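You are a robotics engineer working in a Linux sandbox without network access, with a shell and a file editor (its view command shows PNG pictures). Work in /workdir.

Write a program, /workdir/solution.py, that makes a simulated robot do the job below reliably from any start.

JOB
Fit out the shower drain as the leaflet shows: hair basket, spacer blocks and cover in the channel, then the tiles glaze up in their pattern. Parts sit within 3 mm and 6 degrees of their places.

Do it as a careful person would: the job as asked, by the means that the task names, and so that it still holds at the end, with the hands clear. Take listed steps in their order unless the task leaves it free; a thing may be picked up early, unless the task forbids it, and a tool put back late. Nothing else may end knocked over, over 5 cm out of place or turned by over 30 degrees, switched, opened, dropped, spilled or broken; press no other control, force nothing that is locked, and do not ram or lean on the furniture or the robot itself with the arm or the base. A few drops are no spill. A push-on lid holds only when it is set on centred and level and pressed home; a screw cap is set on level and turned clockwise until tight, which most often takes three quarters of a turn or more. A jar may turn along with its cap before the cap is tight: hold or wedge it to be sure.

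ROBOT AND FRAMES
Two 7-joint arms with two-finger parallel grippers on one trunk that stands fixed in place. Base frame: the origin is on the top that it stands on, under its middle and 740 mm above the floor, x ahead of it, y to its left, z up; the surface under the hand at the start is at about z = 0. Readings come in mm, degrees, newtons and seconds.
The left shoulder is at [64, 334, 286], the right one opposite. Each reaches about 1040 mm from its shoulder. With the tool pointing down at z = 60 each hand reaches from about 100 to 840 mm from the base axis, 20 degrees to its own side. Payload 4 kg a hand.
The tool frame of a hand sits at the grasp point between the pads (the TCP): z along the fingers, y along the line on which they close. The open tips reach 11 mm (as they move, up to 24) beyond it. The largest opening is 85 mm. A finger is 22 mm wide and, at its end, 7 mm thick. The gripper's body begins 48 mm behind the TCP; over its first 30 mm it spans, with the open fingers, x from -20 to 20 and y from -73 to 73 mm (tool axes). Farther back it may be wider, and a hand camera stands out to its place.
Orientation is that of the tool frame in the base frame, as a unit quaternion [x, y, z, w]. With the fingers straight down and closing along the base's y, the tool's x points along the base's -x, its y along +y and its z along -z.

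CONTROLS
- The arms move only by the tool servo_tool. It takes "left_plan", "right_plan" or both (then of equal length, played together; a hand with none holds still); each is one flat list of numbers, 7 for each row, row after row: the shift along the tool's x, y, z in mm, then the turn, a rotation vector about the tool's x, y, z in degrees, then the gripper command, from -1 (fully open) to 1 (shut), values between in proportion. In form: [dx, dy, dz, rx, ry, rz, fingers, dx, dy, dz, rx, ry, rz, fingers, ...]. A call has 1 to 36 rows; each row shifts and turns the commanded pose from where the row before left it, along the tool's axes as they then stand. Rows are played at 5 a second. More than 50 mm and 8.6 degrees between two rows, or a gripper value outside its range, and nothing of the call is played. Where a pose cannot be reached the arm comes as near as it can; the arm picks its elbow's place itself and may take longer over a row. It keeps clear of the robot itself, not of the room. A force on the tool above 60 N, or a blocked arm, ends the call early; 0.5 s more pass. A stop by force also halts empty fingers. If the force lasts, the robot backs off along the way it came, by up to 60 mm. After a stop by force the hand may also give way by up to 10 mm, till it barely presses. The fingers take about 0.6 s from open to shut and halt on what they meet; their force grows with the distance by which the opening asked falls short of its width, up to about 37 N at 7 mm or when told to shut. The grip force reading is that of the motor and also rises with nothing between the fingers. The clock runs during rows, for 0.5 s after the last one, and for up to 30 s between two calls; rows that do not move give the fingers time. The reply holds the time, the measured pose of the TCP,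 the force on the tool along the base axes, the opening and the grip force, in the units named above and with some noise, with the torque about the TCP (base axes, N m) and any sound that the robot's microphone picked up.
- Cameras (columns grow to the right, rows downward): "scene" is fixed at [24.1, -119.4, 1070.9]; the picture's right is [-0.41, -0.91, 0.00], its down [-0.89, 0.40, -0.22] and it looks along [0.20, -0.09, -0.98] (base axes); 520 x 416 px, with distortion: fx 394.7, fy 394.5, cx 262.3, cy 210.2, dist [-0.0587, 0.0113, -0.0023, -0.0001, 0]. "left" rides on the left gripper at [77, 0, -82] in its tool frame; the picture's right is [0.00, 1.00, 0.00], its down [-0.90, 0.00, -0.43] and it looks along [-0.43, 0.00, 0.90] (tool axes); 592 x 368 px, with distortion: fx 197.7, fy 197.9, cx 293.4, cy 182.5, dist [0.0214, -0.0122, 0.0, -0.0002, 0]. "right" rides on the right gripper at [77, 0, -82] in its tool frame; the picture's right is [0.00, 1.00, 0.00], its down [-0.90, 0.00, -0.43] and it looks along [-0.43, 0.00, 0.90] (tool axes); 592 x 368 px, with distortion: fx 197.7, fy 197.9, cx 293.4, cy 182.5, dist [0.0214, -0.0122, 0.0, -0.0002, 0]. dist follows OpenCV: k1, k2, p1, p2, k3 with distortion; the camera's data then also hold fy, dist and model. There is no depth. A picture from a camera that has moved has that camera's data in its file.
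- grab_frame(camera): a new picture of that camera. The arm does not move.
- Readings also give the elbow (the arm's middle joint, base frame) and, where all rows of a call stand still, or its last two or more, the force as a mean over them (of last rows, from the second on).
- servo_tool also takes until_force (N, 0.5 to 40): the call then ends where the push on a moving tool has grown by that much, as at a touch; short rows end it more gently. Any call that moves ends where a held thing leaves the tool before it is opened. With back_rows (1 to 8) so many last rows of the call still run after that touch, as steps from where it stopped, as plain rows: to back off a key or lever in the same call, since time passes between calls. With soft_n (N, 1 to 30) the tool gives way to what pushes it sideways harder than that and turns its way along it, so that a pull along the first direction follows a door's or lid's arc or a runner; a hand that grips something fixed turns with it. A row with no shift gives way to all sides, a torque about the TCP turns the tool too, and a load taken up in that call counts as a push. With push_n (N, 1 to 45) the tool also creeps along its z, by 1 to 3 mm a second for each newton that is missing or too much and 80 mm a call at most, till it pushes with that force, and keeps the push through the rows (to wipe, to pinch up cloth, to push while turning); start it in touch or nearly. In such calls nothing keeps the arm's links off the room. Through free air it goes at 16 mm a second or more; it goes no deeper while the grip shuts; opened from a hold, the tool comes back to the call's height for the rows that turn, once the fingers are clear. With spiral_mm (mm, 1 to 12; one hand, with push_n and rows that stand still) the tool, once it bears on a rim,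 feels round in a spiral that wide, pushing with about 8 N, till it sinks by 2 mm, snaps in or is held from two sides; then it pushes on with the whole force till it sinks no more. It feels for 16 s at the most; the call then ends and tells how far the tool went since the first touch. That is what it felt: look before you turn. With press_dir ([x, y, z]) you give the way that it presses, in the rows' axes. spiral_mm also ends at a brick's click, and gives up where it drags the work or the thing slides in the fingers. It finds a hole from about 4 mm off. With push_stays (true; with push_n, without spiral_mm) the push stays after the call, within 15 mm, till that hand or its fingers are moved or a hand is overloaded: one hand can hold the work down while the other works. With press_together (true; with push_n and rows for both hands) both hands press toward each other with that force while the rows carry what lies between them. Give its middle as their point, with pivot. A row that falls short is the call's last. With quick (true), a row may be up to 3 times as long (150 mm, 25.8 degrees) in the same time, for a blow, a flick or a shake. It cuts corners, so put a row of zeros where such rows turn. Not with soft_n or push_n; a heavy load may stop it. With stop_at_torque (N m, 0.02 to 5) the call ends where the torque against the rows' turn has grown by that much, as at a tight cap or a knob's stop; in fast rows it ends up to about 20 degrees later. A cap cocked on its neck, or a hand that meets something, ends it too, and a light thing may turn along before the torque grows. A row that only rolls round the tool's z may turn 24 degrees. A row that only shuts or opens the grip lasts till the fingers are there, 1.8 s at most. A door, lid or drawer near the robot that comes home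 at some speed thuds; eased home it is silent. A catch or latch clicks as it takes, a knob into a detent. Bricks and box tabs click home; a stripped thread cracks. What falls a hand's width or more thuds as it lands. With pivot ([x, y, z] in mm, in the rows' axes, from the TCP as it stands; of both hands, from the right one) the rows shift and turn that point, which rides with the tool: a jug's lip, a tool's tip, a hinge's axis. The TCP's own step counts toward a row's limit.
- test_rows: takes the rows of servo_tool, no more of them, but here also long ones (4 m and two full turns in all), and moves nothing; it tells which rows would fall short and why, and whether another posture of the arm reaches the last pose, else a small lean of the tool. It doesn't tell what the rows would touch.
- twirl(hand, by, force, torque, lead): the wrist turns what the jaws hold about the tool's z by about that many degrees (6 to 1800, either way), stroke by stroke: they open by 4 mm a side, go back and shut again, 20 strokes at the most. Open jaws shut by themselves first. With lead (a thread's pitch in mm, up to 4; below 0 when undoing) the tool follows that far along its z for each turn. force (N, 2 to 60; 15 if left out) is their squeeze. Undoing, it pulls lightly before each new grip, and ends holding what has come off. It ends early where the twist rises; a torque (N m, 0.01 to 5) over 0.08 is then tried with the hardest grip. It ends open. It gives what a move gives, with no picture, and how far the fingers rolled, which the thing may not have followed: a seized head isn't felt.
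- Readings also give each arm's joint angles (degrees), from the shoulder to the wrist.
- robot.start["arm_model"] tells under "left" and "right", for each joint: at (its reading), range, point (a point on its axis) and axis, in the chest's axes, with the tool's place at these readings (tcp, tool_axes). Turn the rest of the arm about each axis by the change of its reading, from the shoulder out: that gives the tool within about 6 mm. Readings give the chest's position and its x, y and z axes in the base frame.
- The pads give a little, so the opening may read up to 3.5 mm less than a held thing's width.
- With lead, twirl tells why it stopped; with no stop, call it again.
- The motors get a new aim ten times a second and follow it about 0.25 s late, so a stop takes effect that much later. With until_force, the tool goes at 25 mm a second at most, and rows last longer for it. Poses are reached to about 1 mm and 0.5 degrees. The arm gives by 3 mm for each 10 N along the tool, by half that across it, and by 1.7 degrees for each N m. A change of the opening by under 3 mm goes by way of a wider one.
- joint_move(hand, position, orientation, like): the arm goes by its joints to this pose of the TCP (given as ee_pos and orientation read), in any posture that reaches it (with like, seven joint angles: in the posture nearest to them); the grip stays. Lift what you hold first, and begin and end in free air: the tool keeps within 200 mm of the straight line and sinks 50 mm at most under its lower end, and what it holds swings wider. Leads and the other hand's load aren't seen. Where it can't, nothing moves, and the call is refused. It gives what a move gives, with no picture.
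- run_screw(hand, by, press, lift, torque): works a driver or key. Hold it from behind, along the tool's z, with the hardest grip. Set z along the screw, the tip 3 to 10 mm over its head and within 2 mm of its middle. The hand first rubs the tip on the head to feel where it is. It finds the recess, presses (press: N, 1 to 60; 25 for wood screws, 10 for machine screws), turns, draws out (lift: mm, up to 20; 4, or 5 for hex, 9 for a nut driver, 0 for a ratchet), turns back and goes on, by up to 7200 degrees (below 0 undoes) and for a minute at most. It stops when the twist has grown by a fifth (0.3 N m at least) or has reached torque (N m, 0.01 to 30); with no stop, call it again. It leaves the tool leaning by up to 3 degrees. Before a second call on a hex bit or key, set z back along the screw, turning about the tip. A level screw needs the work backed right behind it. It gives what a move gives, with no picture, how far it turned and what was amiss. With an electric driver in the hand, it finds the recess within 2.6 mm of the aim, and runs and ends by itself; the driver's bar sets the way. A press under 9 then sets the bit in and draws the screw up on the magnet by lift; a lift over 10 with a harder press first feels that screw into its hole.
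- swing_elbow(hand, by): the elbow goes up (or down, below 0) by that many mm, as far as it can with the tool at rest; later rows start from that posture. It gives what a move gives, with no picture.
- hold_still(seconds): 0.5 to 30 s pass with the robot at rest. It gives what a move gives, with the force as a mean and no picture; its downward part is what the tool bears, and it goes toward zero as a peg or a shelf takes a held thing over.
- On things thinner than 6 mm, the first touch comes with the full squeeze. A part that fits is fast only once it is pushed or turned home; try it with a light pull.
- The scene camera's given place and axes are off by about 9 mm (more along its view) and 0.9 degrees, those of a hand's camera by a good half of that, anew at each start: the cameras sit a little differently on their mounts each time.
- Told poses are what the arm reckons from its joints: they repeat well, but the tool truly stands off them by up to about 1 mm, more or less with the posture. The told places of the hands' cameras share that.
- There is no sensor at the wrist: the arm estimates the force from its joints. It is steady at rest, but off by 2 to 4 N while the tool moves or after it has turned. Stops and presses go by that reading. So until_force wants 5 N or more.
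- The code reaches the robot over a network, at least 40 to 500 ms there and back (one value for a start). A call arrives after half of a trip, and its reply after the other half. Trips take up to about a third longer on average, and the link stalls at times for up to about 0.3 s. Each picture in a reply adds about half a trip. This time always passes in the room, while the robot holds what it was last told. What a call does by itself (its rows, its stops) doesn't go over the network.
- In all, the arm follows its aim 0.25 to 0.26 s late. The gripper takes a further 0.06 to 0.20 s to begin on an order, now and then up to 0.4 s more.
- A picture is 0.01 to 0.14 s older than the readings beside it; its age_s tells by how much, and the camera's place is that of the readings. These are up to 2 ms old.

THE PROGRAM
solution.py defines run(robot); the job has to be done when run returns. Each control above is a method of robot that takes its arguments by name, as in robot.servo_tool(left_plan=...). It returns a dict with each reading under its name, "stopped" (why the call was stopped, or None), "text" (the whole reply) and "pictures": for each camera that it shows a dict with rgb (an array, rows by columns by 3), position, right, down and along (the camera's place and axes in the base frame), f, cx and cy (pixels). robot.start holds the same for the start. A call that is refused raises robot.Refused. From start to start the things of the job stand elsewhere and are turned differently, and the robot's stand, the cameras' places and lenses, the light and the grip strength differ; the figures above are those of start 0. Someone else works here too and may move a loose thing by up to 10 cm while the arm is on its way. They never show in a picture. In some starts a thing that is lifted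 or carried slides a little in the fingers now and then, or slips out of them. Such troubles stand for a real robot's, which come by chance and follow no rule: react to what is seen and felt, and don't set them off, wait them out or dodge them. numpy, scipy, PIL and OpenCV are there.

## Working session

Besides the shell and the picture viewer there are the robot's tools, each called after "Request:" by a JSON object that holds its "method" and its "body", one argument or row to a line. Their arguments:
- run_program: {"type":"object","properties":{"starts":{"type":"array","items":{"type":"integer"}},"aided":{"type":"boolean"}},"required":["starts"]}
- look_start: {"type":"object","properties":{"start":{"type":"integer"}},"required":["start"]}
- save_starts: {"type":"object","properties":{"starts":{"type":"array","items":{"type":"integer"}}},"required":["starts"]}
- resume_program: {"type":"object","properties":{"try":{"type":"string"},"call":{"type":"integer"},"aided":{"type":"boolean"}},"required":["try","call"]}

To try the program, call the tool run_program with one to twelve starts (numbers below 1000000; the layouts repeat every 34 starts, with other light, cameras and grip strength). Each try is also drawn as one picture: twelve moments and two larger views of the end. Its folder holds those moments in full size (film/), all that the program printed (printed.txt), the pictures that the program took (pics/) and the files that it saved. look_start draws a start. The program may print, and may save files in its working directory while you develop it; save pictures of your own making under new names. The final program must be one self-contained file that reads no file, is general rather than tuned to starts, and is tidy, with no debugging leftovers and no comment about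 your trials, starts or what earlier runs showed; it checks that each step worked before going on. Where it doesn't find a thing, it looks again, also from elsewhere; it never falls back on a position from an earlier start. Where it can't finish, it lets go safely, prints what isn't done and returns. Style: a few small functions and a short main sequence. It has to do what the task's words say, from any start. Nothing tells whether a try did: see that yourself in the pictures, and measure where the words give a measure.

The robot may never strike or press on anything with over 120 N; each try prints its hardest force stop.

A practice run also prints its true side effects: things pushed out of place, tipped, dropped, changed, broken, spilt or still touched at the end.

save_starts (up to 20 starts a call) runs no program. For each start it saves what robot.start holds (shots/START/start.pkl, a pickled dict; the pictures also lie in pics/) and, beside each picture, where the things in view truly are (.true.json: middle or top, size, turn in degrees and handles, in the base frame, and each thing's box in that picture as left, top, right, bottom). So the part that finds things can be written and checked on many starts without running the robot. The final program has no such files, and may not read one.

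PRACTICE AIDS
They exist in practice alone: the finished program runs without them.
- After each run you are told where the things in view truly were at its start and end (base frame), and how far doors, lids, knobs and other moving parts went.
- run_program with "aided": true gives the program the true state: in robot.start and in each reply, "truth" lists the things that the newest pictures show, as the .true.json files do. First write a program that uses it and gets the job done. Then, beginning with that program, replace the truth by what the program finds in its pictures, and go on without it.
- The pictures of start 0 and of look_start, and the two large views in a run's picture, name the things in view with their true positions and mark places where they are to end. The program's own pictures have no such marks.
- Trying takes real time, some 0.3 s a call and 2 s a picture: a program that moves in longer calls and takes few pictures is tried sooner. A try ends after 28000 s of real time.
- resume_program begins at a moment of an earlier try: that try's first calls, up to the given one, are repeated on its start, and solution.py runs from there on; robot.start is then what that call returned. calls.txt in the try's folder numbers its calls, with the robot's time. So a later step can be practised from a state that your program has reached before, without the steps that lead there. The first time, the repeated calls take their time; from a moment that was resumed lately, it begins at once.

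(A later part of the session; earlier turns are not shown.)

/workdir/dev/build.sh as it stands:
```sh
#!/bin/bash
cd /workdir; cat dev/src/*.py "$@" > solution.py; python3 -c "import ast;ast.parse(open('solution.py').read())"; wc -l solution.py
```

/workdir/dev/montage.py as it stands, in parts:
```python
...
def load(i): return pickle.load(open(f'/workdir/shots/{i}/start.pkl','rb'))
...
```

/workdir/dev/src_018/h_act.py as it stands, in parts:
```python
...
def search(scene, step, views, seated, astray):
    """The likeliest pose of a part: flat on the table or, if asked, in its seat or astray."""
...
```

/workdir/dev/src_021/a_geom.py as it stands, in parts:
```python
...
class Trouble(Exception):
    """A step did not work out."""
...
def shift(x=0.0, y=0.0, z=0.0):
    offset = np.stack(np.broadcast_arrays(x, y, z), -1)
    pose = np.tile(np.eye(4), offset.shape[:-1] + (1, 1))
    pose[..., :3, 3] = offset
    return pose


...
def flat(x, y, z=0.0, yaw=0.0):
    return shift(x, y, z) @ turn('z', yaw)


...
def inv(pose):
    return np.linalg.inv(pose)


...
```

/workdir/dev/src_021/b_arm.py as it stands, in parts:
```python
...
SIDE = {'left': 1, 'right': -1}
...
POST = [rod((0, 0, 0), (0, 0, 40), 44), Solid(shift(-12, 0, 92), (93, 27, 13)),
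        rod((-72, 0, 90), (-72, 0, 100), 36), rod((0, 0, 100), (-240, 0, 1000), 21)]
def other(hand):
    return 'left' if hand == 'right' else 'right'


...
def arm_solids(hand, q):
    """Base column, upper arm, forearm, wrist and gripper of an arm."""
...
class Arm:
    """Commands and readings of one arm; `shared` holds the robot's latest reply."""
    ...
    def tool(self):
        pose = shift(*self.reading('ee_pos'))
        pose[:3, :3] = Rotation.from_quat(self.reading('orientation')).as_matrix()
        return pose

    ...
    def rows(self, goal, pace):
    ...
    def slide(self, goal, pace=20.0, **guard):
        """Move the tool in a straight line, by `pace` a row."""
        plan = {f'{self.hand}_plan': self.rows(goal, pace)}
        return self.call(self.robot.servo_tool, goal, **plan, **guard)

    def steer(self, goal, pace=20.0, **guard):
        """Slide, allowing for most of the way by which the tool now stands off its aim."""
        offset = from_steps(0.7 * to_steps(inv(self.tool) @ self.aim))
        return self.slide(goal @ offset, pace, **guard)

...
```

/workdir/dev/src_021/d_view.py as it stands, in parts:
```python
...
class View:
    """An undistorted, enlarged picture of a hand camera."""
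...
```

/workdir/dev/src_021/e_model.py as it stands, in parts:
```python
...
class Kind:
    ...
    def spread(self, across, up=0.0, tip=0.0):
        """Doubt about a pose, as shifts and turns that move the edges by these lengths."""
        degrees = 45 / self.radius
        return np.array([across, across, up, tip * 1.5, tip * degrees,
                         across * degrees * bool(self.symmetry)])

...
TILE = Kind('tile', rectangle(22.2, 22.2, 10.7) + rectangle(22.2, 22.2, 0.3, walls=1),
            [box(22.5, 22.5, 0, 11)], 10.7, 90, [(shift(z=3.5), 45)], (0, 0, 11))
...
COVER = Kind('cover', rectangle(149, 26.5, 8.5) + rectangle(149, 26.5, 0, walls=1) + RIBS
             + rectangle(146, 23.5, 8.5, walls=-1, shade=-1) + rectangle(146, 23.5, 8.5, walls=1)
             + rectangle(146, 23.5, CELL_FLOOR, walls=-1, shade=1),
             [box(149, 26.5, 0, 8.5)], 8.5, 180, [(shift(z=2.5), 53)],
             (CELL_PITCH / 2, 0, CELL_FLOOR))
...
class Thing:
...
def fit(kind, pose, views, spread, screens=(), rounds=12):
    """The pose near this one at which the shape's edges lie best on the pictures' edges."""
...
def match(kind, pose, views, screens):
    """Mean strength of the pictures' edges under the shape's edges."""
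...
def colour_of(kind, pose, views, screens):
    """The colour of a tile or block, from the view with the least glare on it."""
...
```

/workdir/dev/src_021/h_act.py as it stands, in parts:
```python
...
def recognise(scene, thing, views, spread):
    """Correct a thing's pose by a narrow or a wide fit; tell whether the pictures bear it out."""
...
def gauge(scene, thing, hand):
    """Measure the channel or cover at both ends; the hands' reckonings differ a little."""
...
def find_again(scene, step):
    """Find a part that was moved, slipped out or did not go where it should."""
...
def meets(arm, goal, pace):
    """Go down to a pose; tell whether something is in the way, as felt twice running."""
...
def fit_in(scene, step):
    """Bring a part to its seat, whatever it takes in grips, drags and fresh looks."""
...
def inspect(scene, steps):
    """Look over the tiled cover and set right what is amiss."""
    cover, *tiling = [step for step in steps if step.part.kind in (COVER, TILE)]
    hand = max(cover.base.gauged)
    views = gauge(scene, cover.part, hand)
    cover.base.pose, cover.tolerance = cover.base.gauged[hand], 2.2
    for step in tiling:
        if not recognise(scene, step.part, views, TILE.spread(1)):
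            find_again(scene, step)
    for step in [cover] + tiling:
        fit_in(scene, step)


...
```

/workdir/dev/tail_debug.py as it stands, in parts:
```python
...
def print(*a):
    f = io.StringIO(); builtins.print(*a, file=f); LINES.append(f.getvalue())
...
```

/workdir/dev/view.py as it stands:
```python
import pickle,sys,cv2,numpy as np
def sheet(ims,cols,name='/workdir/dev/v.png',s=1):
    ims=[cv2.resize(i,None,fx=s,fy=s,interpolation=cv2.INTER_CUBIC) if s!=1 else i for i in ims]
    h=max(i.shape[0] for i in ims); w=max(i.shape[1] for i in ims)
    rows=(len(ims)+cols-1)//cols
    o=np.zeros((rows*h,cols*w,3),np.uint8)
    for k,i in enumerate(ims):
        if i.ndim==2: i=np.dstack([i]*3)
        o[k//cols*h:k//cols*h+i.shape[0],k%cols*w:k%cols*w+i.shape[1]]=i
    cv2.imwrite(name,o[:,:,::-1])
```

```bash
cd /workdir; cat > dev/t55.py <<'E'
# collect gauge view sets of the tiled cover with truth
exec(open('/workdir/dev/load.py').read())
import re,os
out=[]
for d in sorted(sum([glob.glob(f'/workdir/runs/{r}_start*') for r in sys.argv[2:]],[])):
    run=os.path.basename(d); txt=open(d+'/dbg.txt').read()
    sets=re.findall(r' v(\d+(?:,\d+)+) [lr] cover True \((\S+) (\S+) 60.0 \| (\S+)\)',txt)
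    log=pickle.load(open(d+'/full.pkl','rb'))
    for ids,x,y,yaw in sets:
        ids=[int(i) for i in ids.split(',')]; C=flat(float(x),float(y),60,float(yaw)); tr={}
        for i in ids:
            for t in log[i]['truth'] or []:
                if 'mosaic' in t['name'] and 66<t['centre'][2]<75: tr[int(np.floor((inv(C)@np.r_[t['centre'],1])[0]/49))]=t
        if len(tr)>=3: out.append(dict(run=run,ids=ids,C=C,truth=tr,entries=[log[i] for i in ids]))
    print(run,len(out),flush=True) if 0 else None
pickle.dump(out,open(sys.argv[1],'wb')); print(len(out),sum(len(o['truth']) for o in out),[(o['run'],k,t['centre'][2],t['tilt']) for o in out for k,t in o['truth'].items() if t['tilt']>1])
E
python3 dev/t55.py dev/sets.pkl 016 017 019 024
cat > dev/t56.py <<'E'
exec(open('/workdir/dev/load.py').read())
def views_of(o):
    V=[]
    for e in o['entries']:
        sh=dict(e['shared']); sh['pictures']={h:e['pic'] for h in SIDE}; arms={h:Arm(None,h,sh) for h in SIDE}; h=e['hand']; arms[h].mount=e['mount']
        V.append(View(arms[h],e['pic'],POST+arm_solids(h,arms[h].joints)[:2]+arm_solids(other(h),arms[other(h)].joints)))
    return V
def world(o):
    C=o['C']; return Thing(COVER,C),{k:Thing(TILE,C@shift(49*(k+.5),0,4)) for k in o['truth']}
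if __name__=='__main__':
  S=pickle.load(open('/workdir/dev/sets.pkl','rb'))
  for o in S[::-1][:int(sys.argv[1])]:
    V=views_of(o); cover,tiles=world(o); line_=o['run'][4:]+' '
    for k,t in sorted(tiles.items()):
        sc=cover.solids+[s for j,u in tiles.items() if j!=k for s in u.solids]
        p=fit(TILE,t.pose,V,TILE.spread(1.2,1.5,2),sc,16); e=inv(t.pose)@p
        tip=np.degrees(np.arccos(min(1,e[2,2])))
        line_+='|%s%4.1f %4.1f z%4.1f t%3.1f'%('*' if o['truth'][k]['tilt']>1 else ' ',*e[:3,3],tip)
    print(line_,flush=True)
E
timeout 500 python3 dev/t56.py 22
```

```text
82 410 [('024_start3003', 1, 71.0, 4), ('024_start3003', -2, 71.0, 4), ('024_start3003', 1, 71.0, 4), ('024_start3003', -2, 71.0, 4)]
start3033 | -0.7 -1.5 z 0.4 t1.9| -0.2 -0.7 z 1.7 t2.8| -0.5 -1.3 z 1.1 t3.5| -0.2 -0.1 z-0.5 t0.9| -0.1  0.3 z 0.6 t0.8|  0.6 -1.9 z-1.1 t2.8
start3033 | -0.0 -1.5 z 0.6 t1.0|  0.0  1.3 z-0.2 t2.7|  0.6 -1.7 z-0.5 t1.1| -0.5 -0.2 z-0.4 t0.7|  0.6  0.3 z 0.0 t1.0|  0.5 -0.6 z-1.8 t2.4
start3033 |  0.4  1.4 z-0.7 t2.4|  0.5 -1.1 z-0.4 t1.8| -0.5 -0.1 z-0.4 t0.7|  0.7  0.3 z-0.1 t1.1|  0.6 -0.7 z-1.7 t2.5
start3033 |  0.6  1.7 z-0.9 t3.2|  0.7 -1.0 z-0.5 t1.8| -0.2 -0.1 z-0.7 t0.8|  0.0 -0.0 z 0.3 t1.0
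start3033 |  0.7  1.0 z-1.7 t2.0|  0.6 -0.7 z-1.2 t0.7| -0.5 -0.7 z-1.5 t0.3|  1.1  0.4 z-0.6 t1.9
start3030 |  1.7 -0.4 z 0.8 t4.0| -0.7 -0.3 z 0.1 t0.6|  0.4 -0.4 z-0.7 t0.7|  1.6 -0.9 z 2.2 t3.0|  0.2 -1.5 z 1.7 t4.9|  0.2  0.4 z-0.0 t0.7
start3030 | -0.6 -0.1 z-0.3 t0.5|  0.2 -0.4 z-0.6 t0.3|  0.1 -0.2 z-0.5 t0.2|  0.6 -1.1 z 1.0 t3.7|  0.2  0.4 z 5.0 t3.6
start3030 |  0.6 -0.5 z-0.7 t1.0|  1.0  0.6 z 1.9 t3.6| -0.4 -0.7 z-2.0 t3.5|  0.2 -0.3 z-0.2 t1.5
start3024 | -0.9 -0.2 z-1.3 t4.2|  0.5 -0.5 z 0.2 t1.4|  0.7 -0.4 z-0.0 t0.4| -1.0  0.9 z-0.2 t0.2| -0.2 -0.5 z 0.6 t2.1|  0.8 -0.4 z 1.6 t1.6
start3024 | -0.7 -0.2 z-1.0 t4.1|  0.9 -0.5 z 0.7 t1.8|  0.7 -0.4 z 0.3 t1.2| -1.0  1.4 z-0.1 t0.6|  0.0 -0.5 z 0.6 t2.4|  0.9 -0.1 z 2.0 t3.4
start3024 | -0.3 -0.3 z 1.1 t1.6|  0.1 -0.2 z 0.6 t1.0|  0.6 -0.4 z 0.3 t0.7| -1.2  0.6 z 0.4 t0.6| -0.4 -0.9 z 0.5 t0.9|  0.2  1.1 z-0.5 t4.4
start3024 |  0.1 -0.3 z 0.7 t0.6|  0.8 -0.5 z 0.2 t1.3| -1.0  1.4 z 0.2 t0.5| -0.3 -0.3 z 0.5 t0.8|  0.8 -1.6 z-1.1 t4.2
start3021 | -0.3 -0.2 z-0.4 t3.5| -0.4  1.3 z 0.4 t0.6|  0.2 -0.6 z 0.6 t0.9|  0.2 -0.5 z 0.0 t1.2| -0.5 -0.8 z 2.9 t3.0|  1.0 -1.3 z 3.2 t1.7
start3021 | -0.1 -0.9 z-0.7 t3.4| -0.4  0.3 z 0.3 t0.7|  0.5 -1.4 z 0.6 t1.5|  0.6 -1.6 z 0.4 t1.1| -0.4 -0.7 z 3.3 t3.4|  0.2 -2.2 z 1.8 t2.4
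start3021 |  0.5 -1.3 z 1.2 t2.3| -0.5  1.0 z 0.3 t1.7|  1.0 -0.2 z-0.6 t0.8|  1.9 -1.6 z 0.2 t2.4| -0.3  0.0 z-0.4 t0.9|  2.0  0.3 z-2.5 t4.6
start3021 | -0.0  1.4 z-0.5 t3.0|  1.0 -0.1 z-0.4 t0.4|  1.9 -1.1 z 0.7 t2.6| -0.4 -0.1 z 0.0 t0.9|  1.7  0.9 z-1.9 t4.7
start3006 | -0.5  1.3 z-1.4 t2.8| -0.1  0.4 z 0.2 t0.4| -0.1  0.3 z 0.2 t0.4| -0.1  0.0 z-0.1 t0.3|  0.4 -0.9 z 2.3 t2.0|  0.8 -1.5 z 1.8 t2.6
start3003 | -0.5 -0.4 z-1.7 t5.1|* 2.7  0.9 z 1.3 t2.6| -0.6 -0.3 z-0.4 t1.6|  0.1  1.2 z-0.4 t0.5|* 0.2 -1.0 z 1.7 t4.1|  0.4 -1.2 z 2.5 t2.4
start3003 | -0.2 -2.1 z-0.1 t0.4|* 2.7  1.3 z 1.4 t4.1| -0.1 -2.4 z-0.5 t0.5|  0.7  0.4 z-0.5 t0.7|* 0.5 -1.3 z 1.6 t4.2|  0.4  0.4 z-0.4 t0.3
start2018 |  0.3 -0.5 z-0.8 t4.6| -0.9 -0.4 z-0.4 t2.8| -0.3  0.7 z-0.9 t0.6|  1.2 -1.4 z 1.6 t3.5| -0.6 -1.3 z 1.4 t3.5| -0.1 -1.5 z 0.9 t0.9
start2018 |  0.8 -0.2 z-0.2 t1.2|  1.1  0.4 z 1.8 t3.5|  3.4 -0.2 z 0.8 t2.8| -0.5 -0.7 z-0.2 t0.8
start2018 |  0.3  0.4 z-0.9 t0.2|  1.6 -1.4 z 1.6 t3.3| -0.3 -1.3 z 1.4 t3.3
```

```bash
cd /workdir
cat > dev/t57.py <<'E'
import re,glob,sys,numpy as np,collections
pat=re.compile(r'^ *([\d.]+) +([lr]) (ok|NO) +\[([^\]]*)\] miss \[([^\]]*)\] op ([\d.]+) F \[([^\]]*)\](.*)')
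conf=[];rows=[]
for d in sorted(sum([glob.glob(f'/workdir/runs/{r}_start*') for r in sys.argv[1:]],[])):
    seq=[]
    L=open(d+'/dbg.txt').read().split('\n')
    for i,l in enumerate(L):
        m=pat.match(l)
        if m:
            seq.append(dict(ok=m[3]=='ok',p=np.array(m[4].split(),float),miss=np.array(m[5].split(),float),G=m[8].strip().endswith('G'),stop='stopped' in m[8]))
        elif ' held ' in l: seq=[]
        elif ' TRY ' in l:
            w=l.split(); name=' '.join(w[4:w.index('up')]); up=float(w[w.index('up')+1]); zf=seq[-1]['p'][2]; first=None; k=0; n=0
            while k<len(seq)-1:
                a,b=seq[k],seq[k+1]
                if a['G'] and not a['ok'] and b['G']:
                    moved=a['p'][2]-b['p'][2]; conf.append((moved,b['stop'],b['p'][2]-zf+up)); n+=1
                    if first is None and (moved<1.0 or b['stop']): first=b['p'][2]-zf+up; pf=b['p']
                    k+=2
                else: k+=1
            nxt=next((x for x in L[i+1:i+12] if ' TRY ' in x or ' True (' in x or 'False (' in x or 'TROUBLE' in x),'')
            rows.append((d[-13:],name,first,up,n,'TRUE' in nxt and re.search(r'([\d.]+)\] \S+ tilt (\S+)',nxt).groups(),np.linalg.norm((pf-seq[-1]['p'])[:2]) if first is not None else 0)); seq=[]
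c=np.array(conf,float); print('moved hist',dict(zip(np.arange(-.5,4,.25),np.histogram(c[:,0],np.arange(-.5,4.1,.25))[0].tolist())))
print('stopped share when moved<1:',c[c[:,0]<1,1].mean(),'  heights when moved 0.5..1.6:',np.sort(c[(c[:,0]>.5)&(c[:,0]<1.6),2]).round(1))
for kind in ('tile','spacer','basket','cover'):
    R=[r for r in rows if kind in r[1]]; acc=[r for r in R if r[5]]
    print(kind,len(R),'accepted',len(acc),'no first',sum(r[2] is None for r in R),'rounds',collections.Counter(r[4] for r in R),'drift mean %.2f max %.1f'%(np.mean([r[6] for r in R]),max(r[6] for r in R)))
    f=np.array([r[2] for r in acc if r[2] is not None]); e=np.r_[-9,np.arange(0,5.1,.5),8,12,99]
    print('  first-contact of accepted',dict(zip(e.tolist(),np.histogram(f,e)[0].tolist())))
    if kind=='tile':
        print('  first>1.9 accepted',sorted((round(r[2],1),r[3],r[5][1]) for r in acc if r[2] and r[2]>1.9))
        print('  rejected',sorted((round(r[2],1),r[3]) for r in R if r[2] and not r[5] and r[3]<3.5))
E
python3 dev/t57.py 017 019 024 | sed 's/np.float64(\([-0-9.]*\))/\1/g'
```

```text
moved hist {-0.5: 2, -0.25: 26, 0.0: 406, 0.25: 5, 0.5: 2, 0.75: 0, 1.0: 0, 1.25: 0, 1.5: 2, 1.75: 2, 2.0: 0, 2.25: 0, 2.5: 0, 2.75: 0, 3.0: 0, 3.25: 0, 3.5: 0, 3.75: 0}
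stopped share when moved<1: 0.2471655328798186   heights when moved 0.5..1.6: [6.3]
tile 309 accepted 139 no first 197 rounds Counter({0: 197, 1: 58, 5: 46, 2: 2, 6: 2, 3: 1, 8: 1, 4: 1, 7: 1}) drift mean 0.10 max 1.9
  first-contact of accepted {-9.0: 3, 0.0: 12, 0.5: 11, 1.0: 18, 1.5: 6, 2.0: 6, 2.5: 2, 3.0: 0, 3.5: 2, 4.0: 4, 4.5: 0, 5.0: 3, 8.0: 1, 12.0: 0}
  first>1.9 accepted [(2.0, 2.0, '0'), (2.0, 2.0, '0'), (2.1, 2.1, '0'), (2.1, 2.1, '0'), (2.1, 2.1, '0'), (2.3, 1.9, '0'), (2.9, 1.8, '4'), (3.0, 1.4, '4'), (3.6, 3.4, '0'), (3.8, 3.8, '0'), (4.0, 4.0, '0'), (4.1, 1.4, '6'), (4.2, 1.4, '0'), (4.3, -0.1, '0'), (5.6, 5.6, '0'), (5.8, 5.8, '180'), (7.3, 3.6, '0'), (8.7, 2.2, '0')]
  rejected [(0.3, 0.3), (2.2, 2.2), (2.7, 2.6), (2.7, 2.7), (2.8, 2.7), (2.8, 2.8), (2.8, 2.8), (2.8, 2.8), (3.0, 2.9), (3.3, 3.3), (3.4, 3.4), (4.1, 2.6), (4.4, 3.4)]
spacer 59 accepted 57 no first 32 rounds Counter({0: 32, 1: 13, 5: 10, 3: 2, 2: 2}) drift mean 0.15 max 2.0
  first-contact of accepted {-9.0: 10, 0.0: 16, 0.5: 1, 1.0: 0, 1.5: 0, 2.0: 0, 2.5: 0, 3.0: 0, 3.5: 0, 4.0: 0, 4.5: 0, 5.0: 0, 8.0: 0, 12.0: 0}
basket 26 accepted 26 no first 13 rounds Counter({0: 13, 1: 8, 5: 3, 3: 2}) drift mean 0.06 max 0.9
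  first-contact of accepted {-9.0: 6, 0.0: 7, 0.5: 0, 1.0: 0, 1.5: 0, 2.0: 0, 2.5: 0, 3.0: 0, 3.5: 0, 4.0: 0, 4.5: 0, 5.0: 0, 8.0: 0, 12.0: 0}
cover 30 accepted 29 no first 14 rounds Counter({0: 14, 1: 14, 2: 2}) drift mean 0.02 max 0.6
  first-contact of accepted {-9.0: 2, 0.0: 13, 0.5: 1, 1.0: 0, 1.5: 0, 2.0: 0, 2.5: 0, 3.0: 0, 3.5: 0, 4.0: 0, 4.5: 0, 5.0: 0, 8.0: 0, 12.0: 0}
```

```bash
cd /workdir; python3 dev/t53.py 024 | tail -5; diff <(sed -n '/^def meets/,/^def withdraw/p' dev/src_017/h_act.py) <(sed -n '/^def meets/,/^def withdraw/p' dev/src/h_act.py); grep -B8 -m1 'TRY 1 . green' runs/017_start1075/dbg.txt | cut -c1-200 | sed 's/  */ /g'
cat > dev/t58.py <<'E'
exec(open('/workdir/dev/t56.py').read().split("if __name__")[0])
S=pickle.load(open('/workdir/dev/sets.pkl','rb')); n=bad=0; empt=[]
for o in S:
    V=views_of(o); cover,tiles=world(o)
    for k in range(-3,3):
        t=tiles.get(k) or Thing(TILE,o['C']@shift(49*(k+.5),0,4)); sc=cover.solids+[s for j,u in tiles.items() if j!=k for s in u.solids]
        c=colour_of(TILE,t.pose,V,sc)
        if k in tiles:
            n+=1; want=o['truth'][k]['name'].split()[0]
            if c!=want: bad+=1; print(o['run'],k,want,'->',repr(c))
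        else: empt.append(c)
import collections; print(n,bad,'empty cells:',collections.Counter(empt))
E
timeout 550 python3 dev/t58.py | tail -30
```

```text
chan 6 [-0.1  -0.17] [0.19 0.27] [-0.4 -0.6] [0.1 0.3]
spacer 12 [ 0.5  -0.83] [0.5  0.37] [ 0. -1.] [1. 0.]
basket 6 [ 0.83 -0.5 ] [0.37 0.5 ] [ 0. -1.] [1. 0.]
cover 5 [ 0.2 -1. ] [0.4 0. ] [ 0. -1.] [ 1. -1.]
tiles 30 [ 0.3  -0.77] [0.74 0.57] [-1.  -2.5] [1.  0.5]
0a1,12
> def meets(arm, goal, pace):
>     """Go down to a pose; tell whether something is in the way, as felt twice running."""
>     opening = arm.opening
>     for _ in range(5):
>         if arm.steer(goal, pace, until_force=5):
>             return False
>         if arm.opening < opening - 3 or not arm.slide(shift(z=-2.5) @ arm.tool, 1.3, until_force=5):
>             break
>     return True
> 
> 
> def withdraw(arm, way):
 581.0 l ok [443.6 -95.8 36.2] miss [ 0.03 -0.11 0.12] op 55.1 F [-0.8 -0.6 0.4] G
 582.5 l ok [443.3 -95.2 27. ] miss [-0.36 0.05 0.41] op 55.1 F [-1.7 -1.5 -0.7] G
 584.0 l ok [443.4 -94.9 27. ] miss [-0.26 0.35 0.41] op 44.7 F [-1.3 -1.3 0.5] 
 586.0 l ok [442.6 -94.7 127.4] miss [-0.8 0.2 0.4] op 44.7 F [-1.9 1.7 -0.6] 
 590.5 v52 held green tile (294.7 -357.9 99.8 | 90.4) dx [0.15 0. 0. ] TRUE [295.0, -358.0, 105.0] -179.0 tilt 0
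 592.7 l ok [ 294.7 -356.8 105.7] miss [ 0.17 -0.12 0.06] op 44.7 F [ 1.7 -1. -0.3] G
 594.4 l ok [ 294.5 -357. 97. ] miss [ 0.02 -0.5 0.04] op 44.7 F [-2.1 2. -0.8] G
 596.6 l NO [ 294.4 -356.9 93.8] miss [-0.19 -0.66 4.83] op 44.7 F [-0.1 -2.6 -0.1] stopped in row 7 (left hand): the force on the tool changed by as much as was asked; the c G
 596.6 TRY 1 l green tile up 2.8 gauge [-0.54 0.29 0.11] cam [-1. 0.] cell -25
016_start316 1 white -> 'bare'
016_start316 1 white -> 'bare'
017_start316 1 white -> 'bare'
017_start316 1 white -> 'bare'
410 4 empty cells: Counter({'white': 65, 'bare': 15, '': 2})
```

```bash
cd /workdir; python3 - <<'E'
def sub(f,a,b):
    s=open(f).read(); assert s.count(a)==1,(f,a,s.count(a)); open(f,'w').write(s.replace(a,b))
f='dev/src/h_act.py'
sub(f,'''    """Go down to a pose; tell whether something is in the way, as felt twice running."""
    opening = arm.opening
    for _ in range(5):
        if arm.steer(goal, pace, until_force=5):
            return False
        if arm.opening < opening - 3 or not arm.slide(shift(z=-2.5) @ arm.tool, 1.3, until_force=5):
            break
    return True
''','''    """Go down to a pose; tell whether something is in the way, as a second short step bears out."""
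    opening = arm.opening
    for _ in range(5):
        if arm.steer(goal, pace, until_force=5):
            return False
        touch = arm.tool
        if arm.opening > opening - 3:
            arm.slide(shift(z=-2.5) @ touch, 1.3, until_force=5)
        if arm.tool[2, 3] > touch[2, 3] - 1.1:
            break
    return True
''')
sub(f,'''    """Look over the tiled cover and set right what is amiss."""
    cover, *tiling = [step for step in steps if step.part.kind in (COVER, TILE)]
    hand = max(cover.base.gauged)
    views = gauge(scene, cover.part, hand)
    cover.base.pose, cover.tolerance = cover.base.gauged[hand], 2.2
    for step in tiling:
        if not recognise(scene, step.part, views, TILE.spread(1)):
            find_again(scene, step)
    for step in [cover] + tiling:
        fit_in(scene, step)
''','''    """Look over the tiled cover and set right what is amiss, till a look finds nothing."""
    cover, *tiling = [step for step in steps if step.kind in (COVER, TILE)]
    hand, cover.tolerance = max(cover.base.gauged), 2.2
    for _ in range(4):
        views = gauge(scene, cover.part, hand)
        cover.base.pose = cover.base.gauged[hand]
        for step in tiling:
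            if not recognise(scene, step.part, views, TILE.spread(1)):
                find_again(scene, step)
        amiss = [step for step in tiling + [cover] if not step.done]
        if not amiss:
            return
        for step in amiss:
            fit_in(scene, step)
    raise Trouble('the tiled cover does not stay in its place')
''')
E
awk 'length>100{print FILENAME":"FNR": "length}' dev/src/*.py; sed -n '/^def fit_in/,/^def inspect/p' dev/src/h_act.py
```

```text
def fit_in(scene, step):
    """Bring a part to its seat, whatever it takes in grips, drags and fresh looks."""
    doubt = 0
    for _ in range(24):
        if step.done:
            return
        try:
            way = plan(scene, step.part, step.target, doubt)
            ungauged = [thing for thing in (step.base, step.part) if way.final
                        and thing.kind in (CHANNEL, COVER) and way.hand not in thing.gauged]
            for thing in ungauged:
                gauge(scene, thing, way.hand)
            if not ungauged:
                advance(scene, step, way)
        except Trouble:
            doubt += 1
            find_again(scene, step)
    if not step.done:
        raise Trouble(f'the {step.part.name} does not sit in its place')


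def inspect(scene, steps):
```

```bash
cd /workdir; dev/build.sh; cp solution.py dev/solution_025.py; timeout 300 python3 dev/t41.py 1 7 18 2>&1 | tail -3; grep -nE 'pickle|open\(|truth|debug|TODO' solution.py
```

```text
1521 solution.py
7 [ 295. -383.] H:r10 S:l0 S:r17 C:l-10 G:l-10 G:r0 W:l0 W:r0 B:l0 B:r0 2s
18 [ 295. -383.] H:r10 S:l0 S:r-24 C:DRAG[r0 9]> C:r10 G:l-10 G:l-17 W:l0 W:l-24 B:l0 B:r0 11s
```

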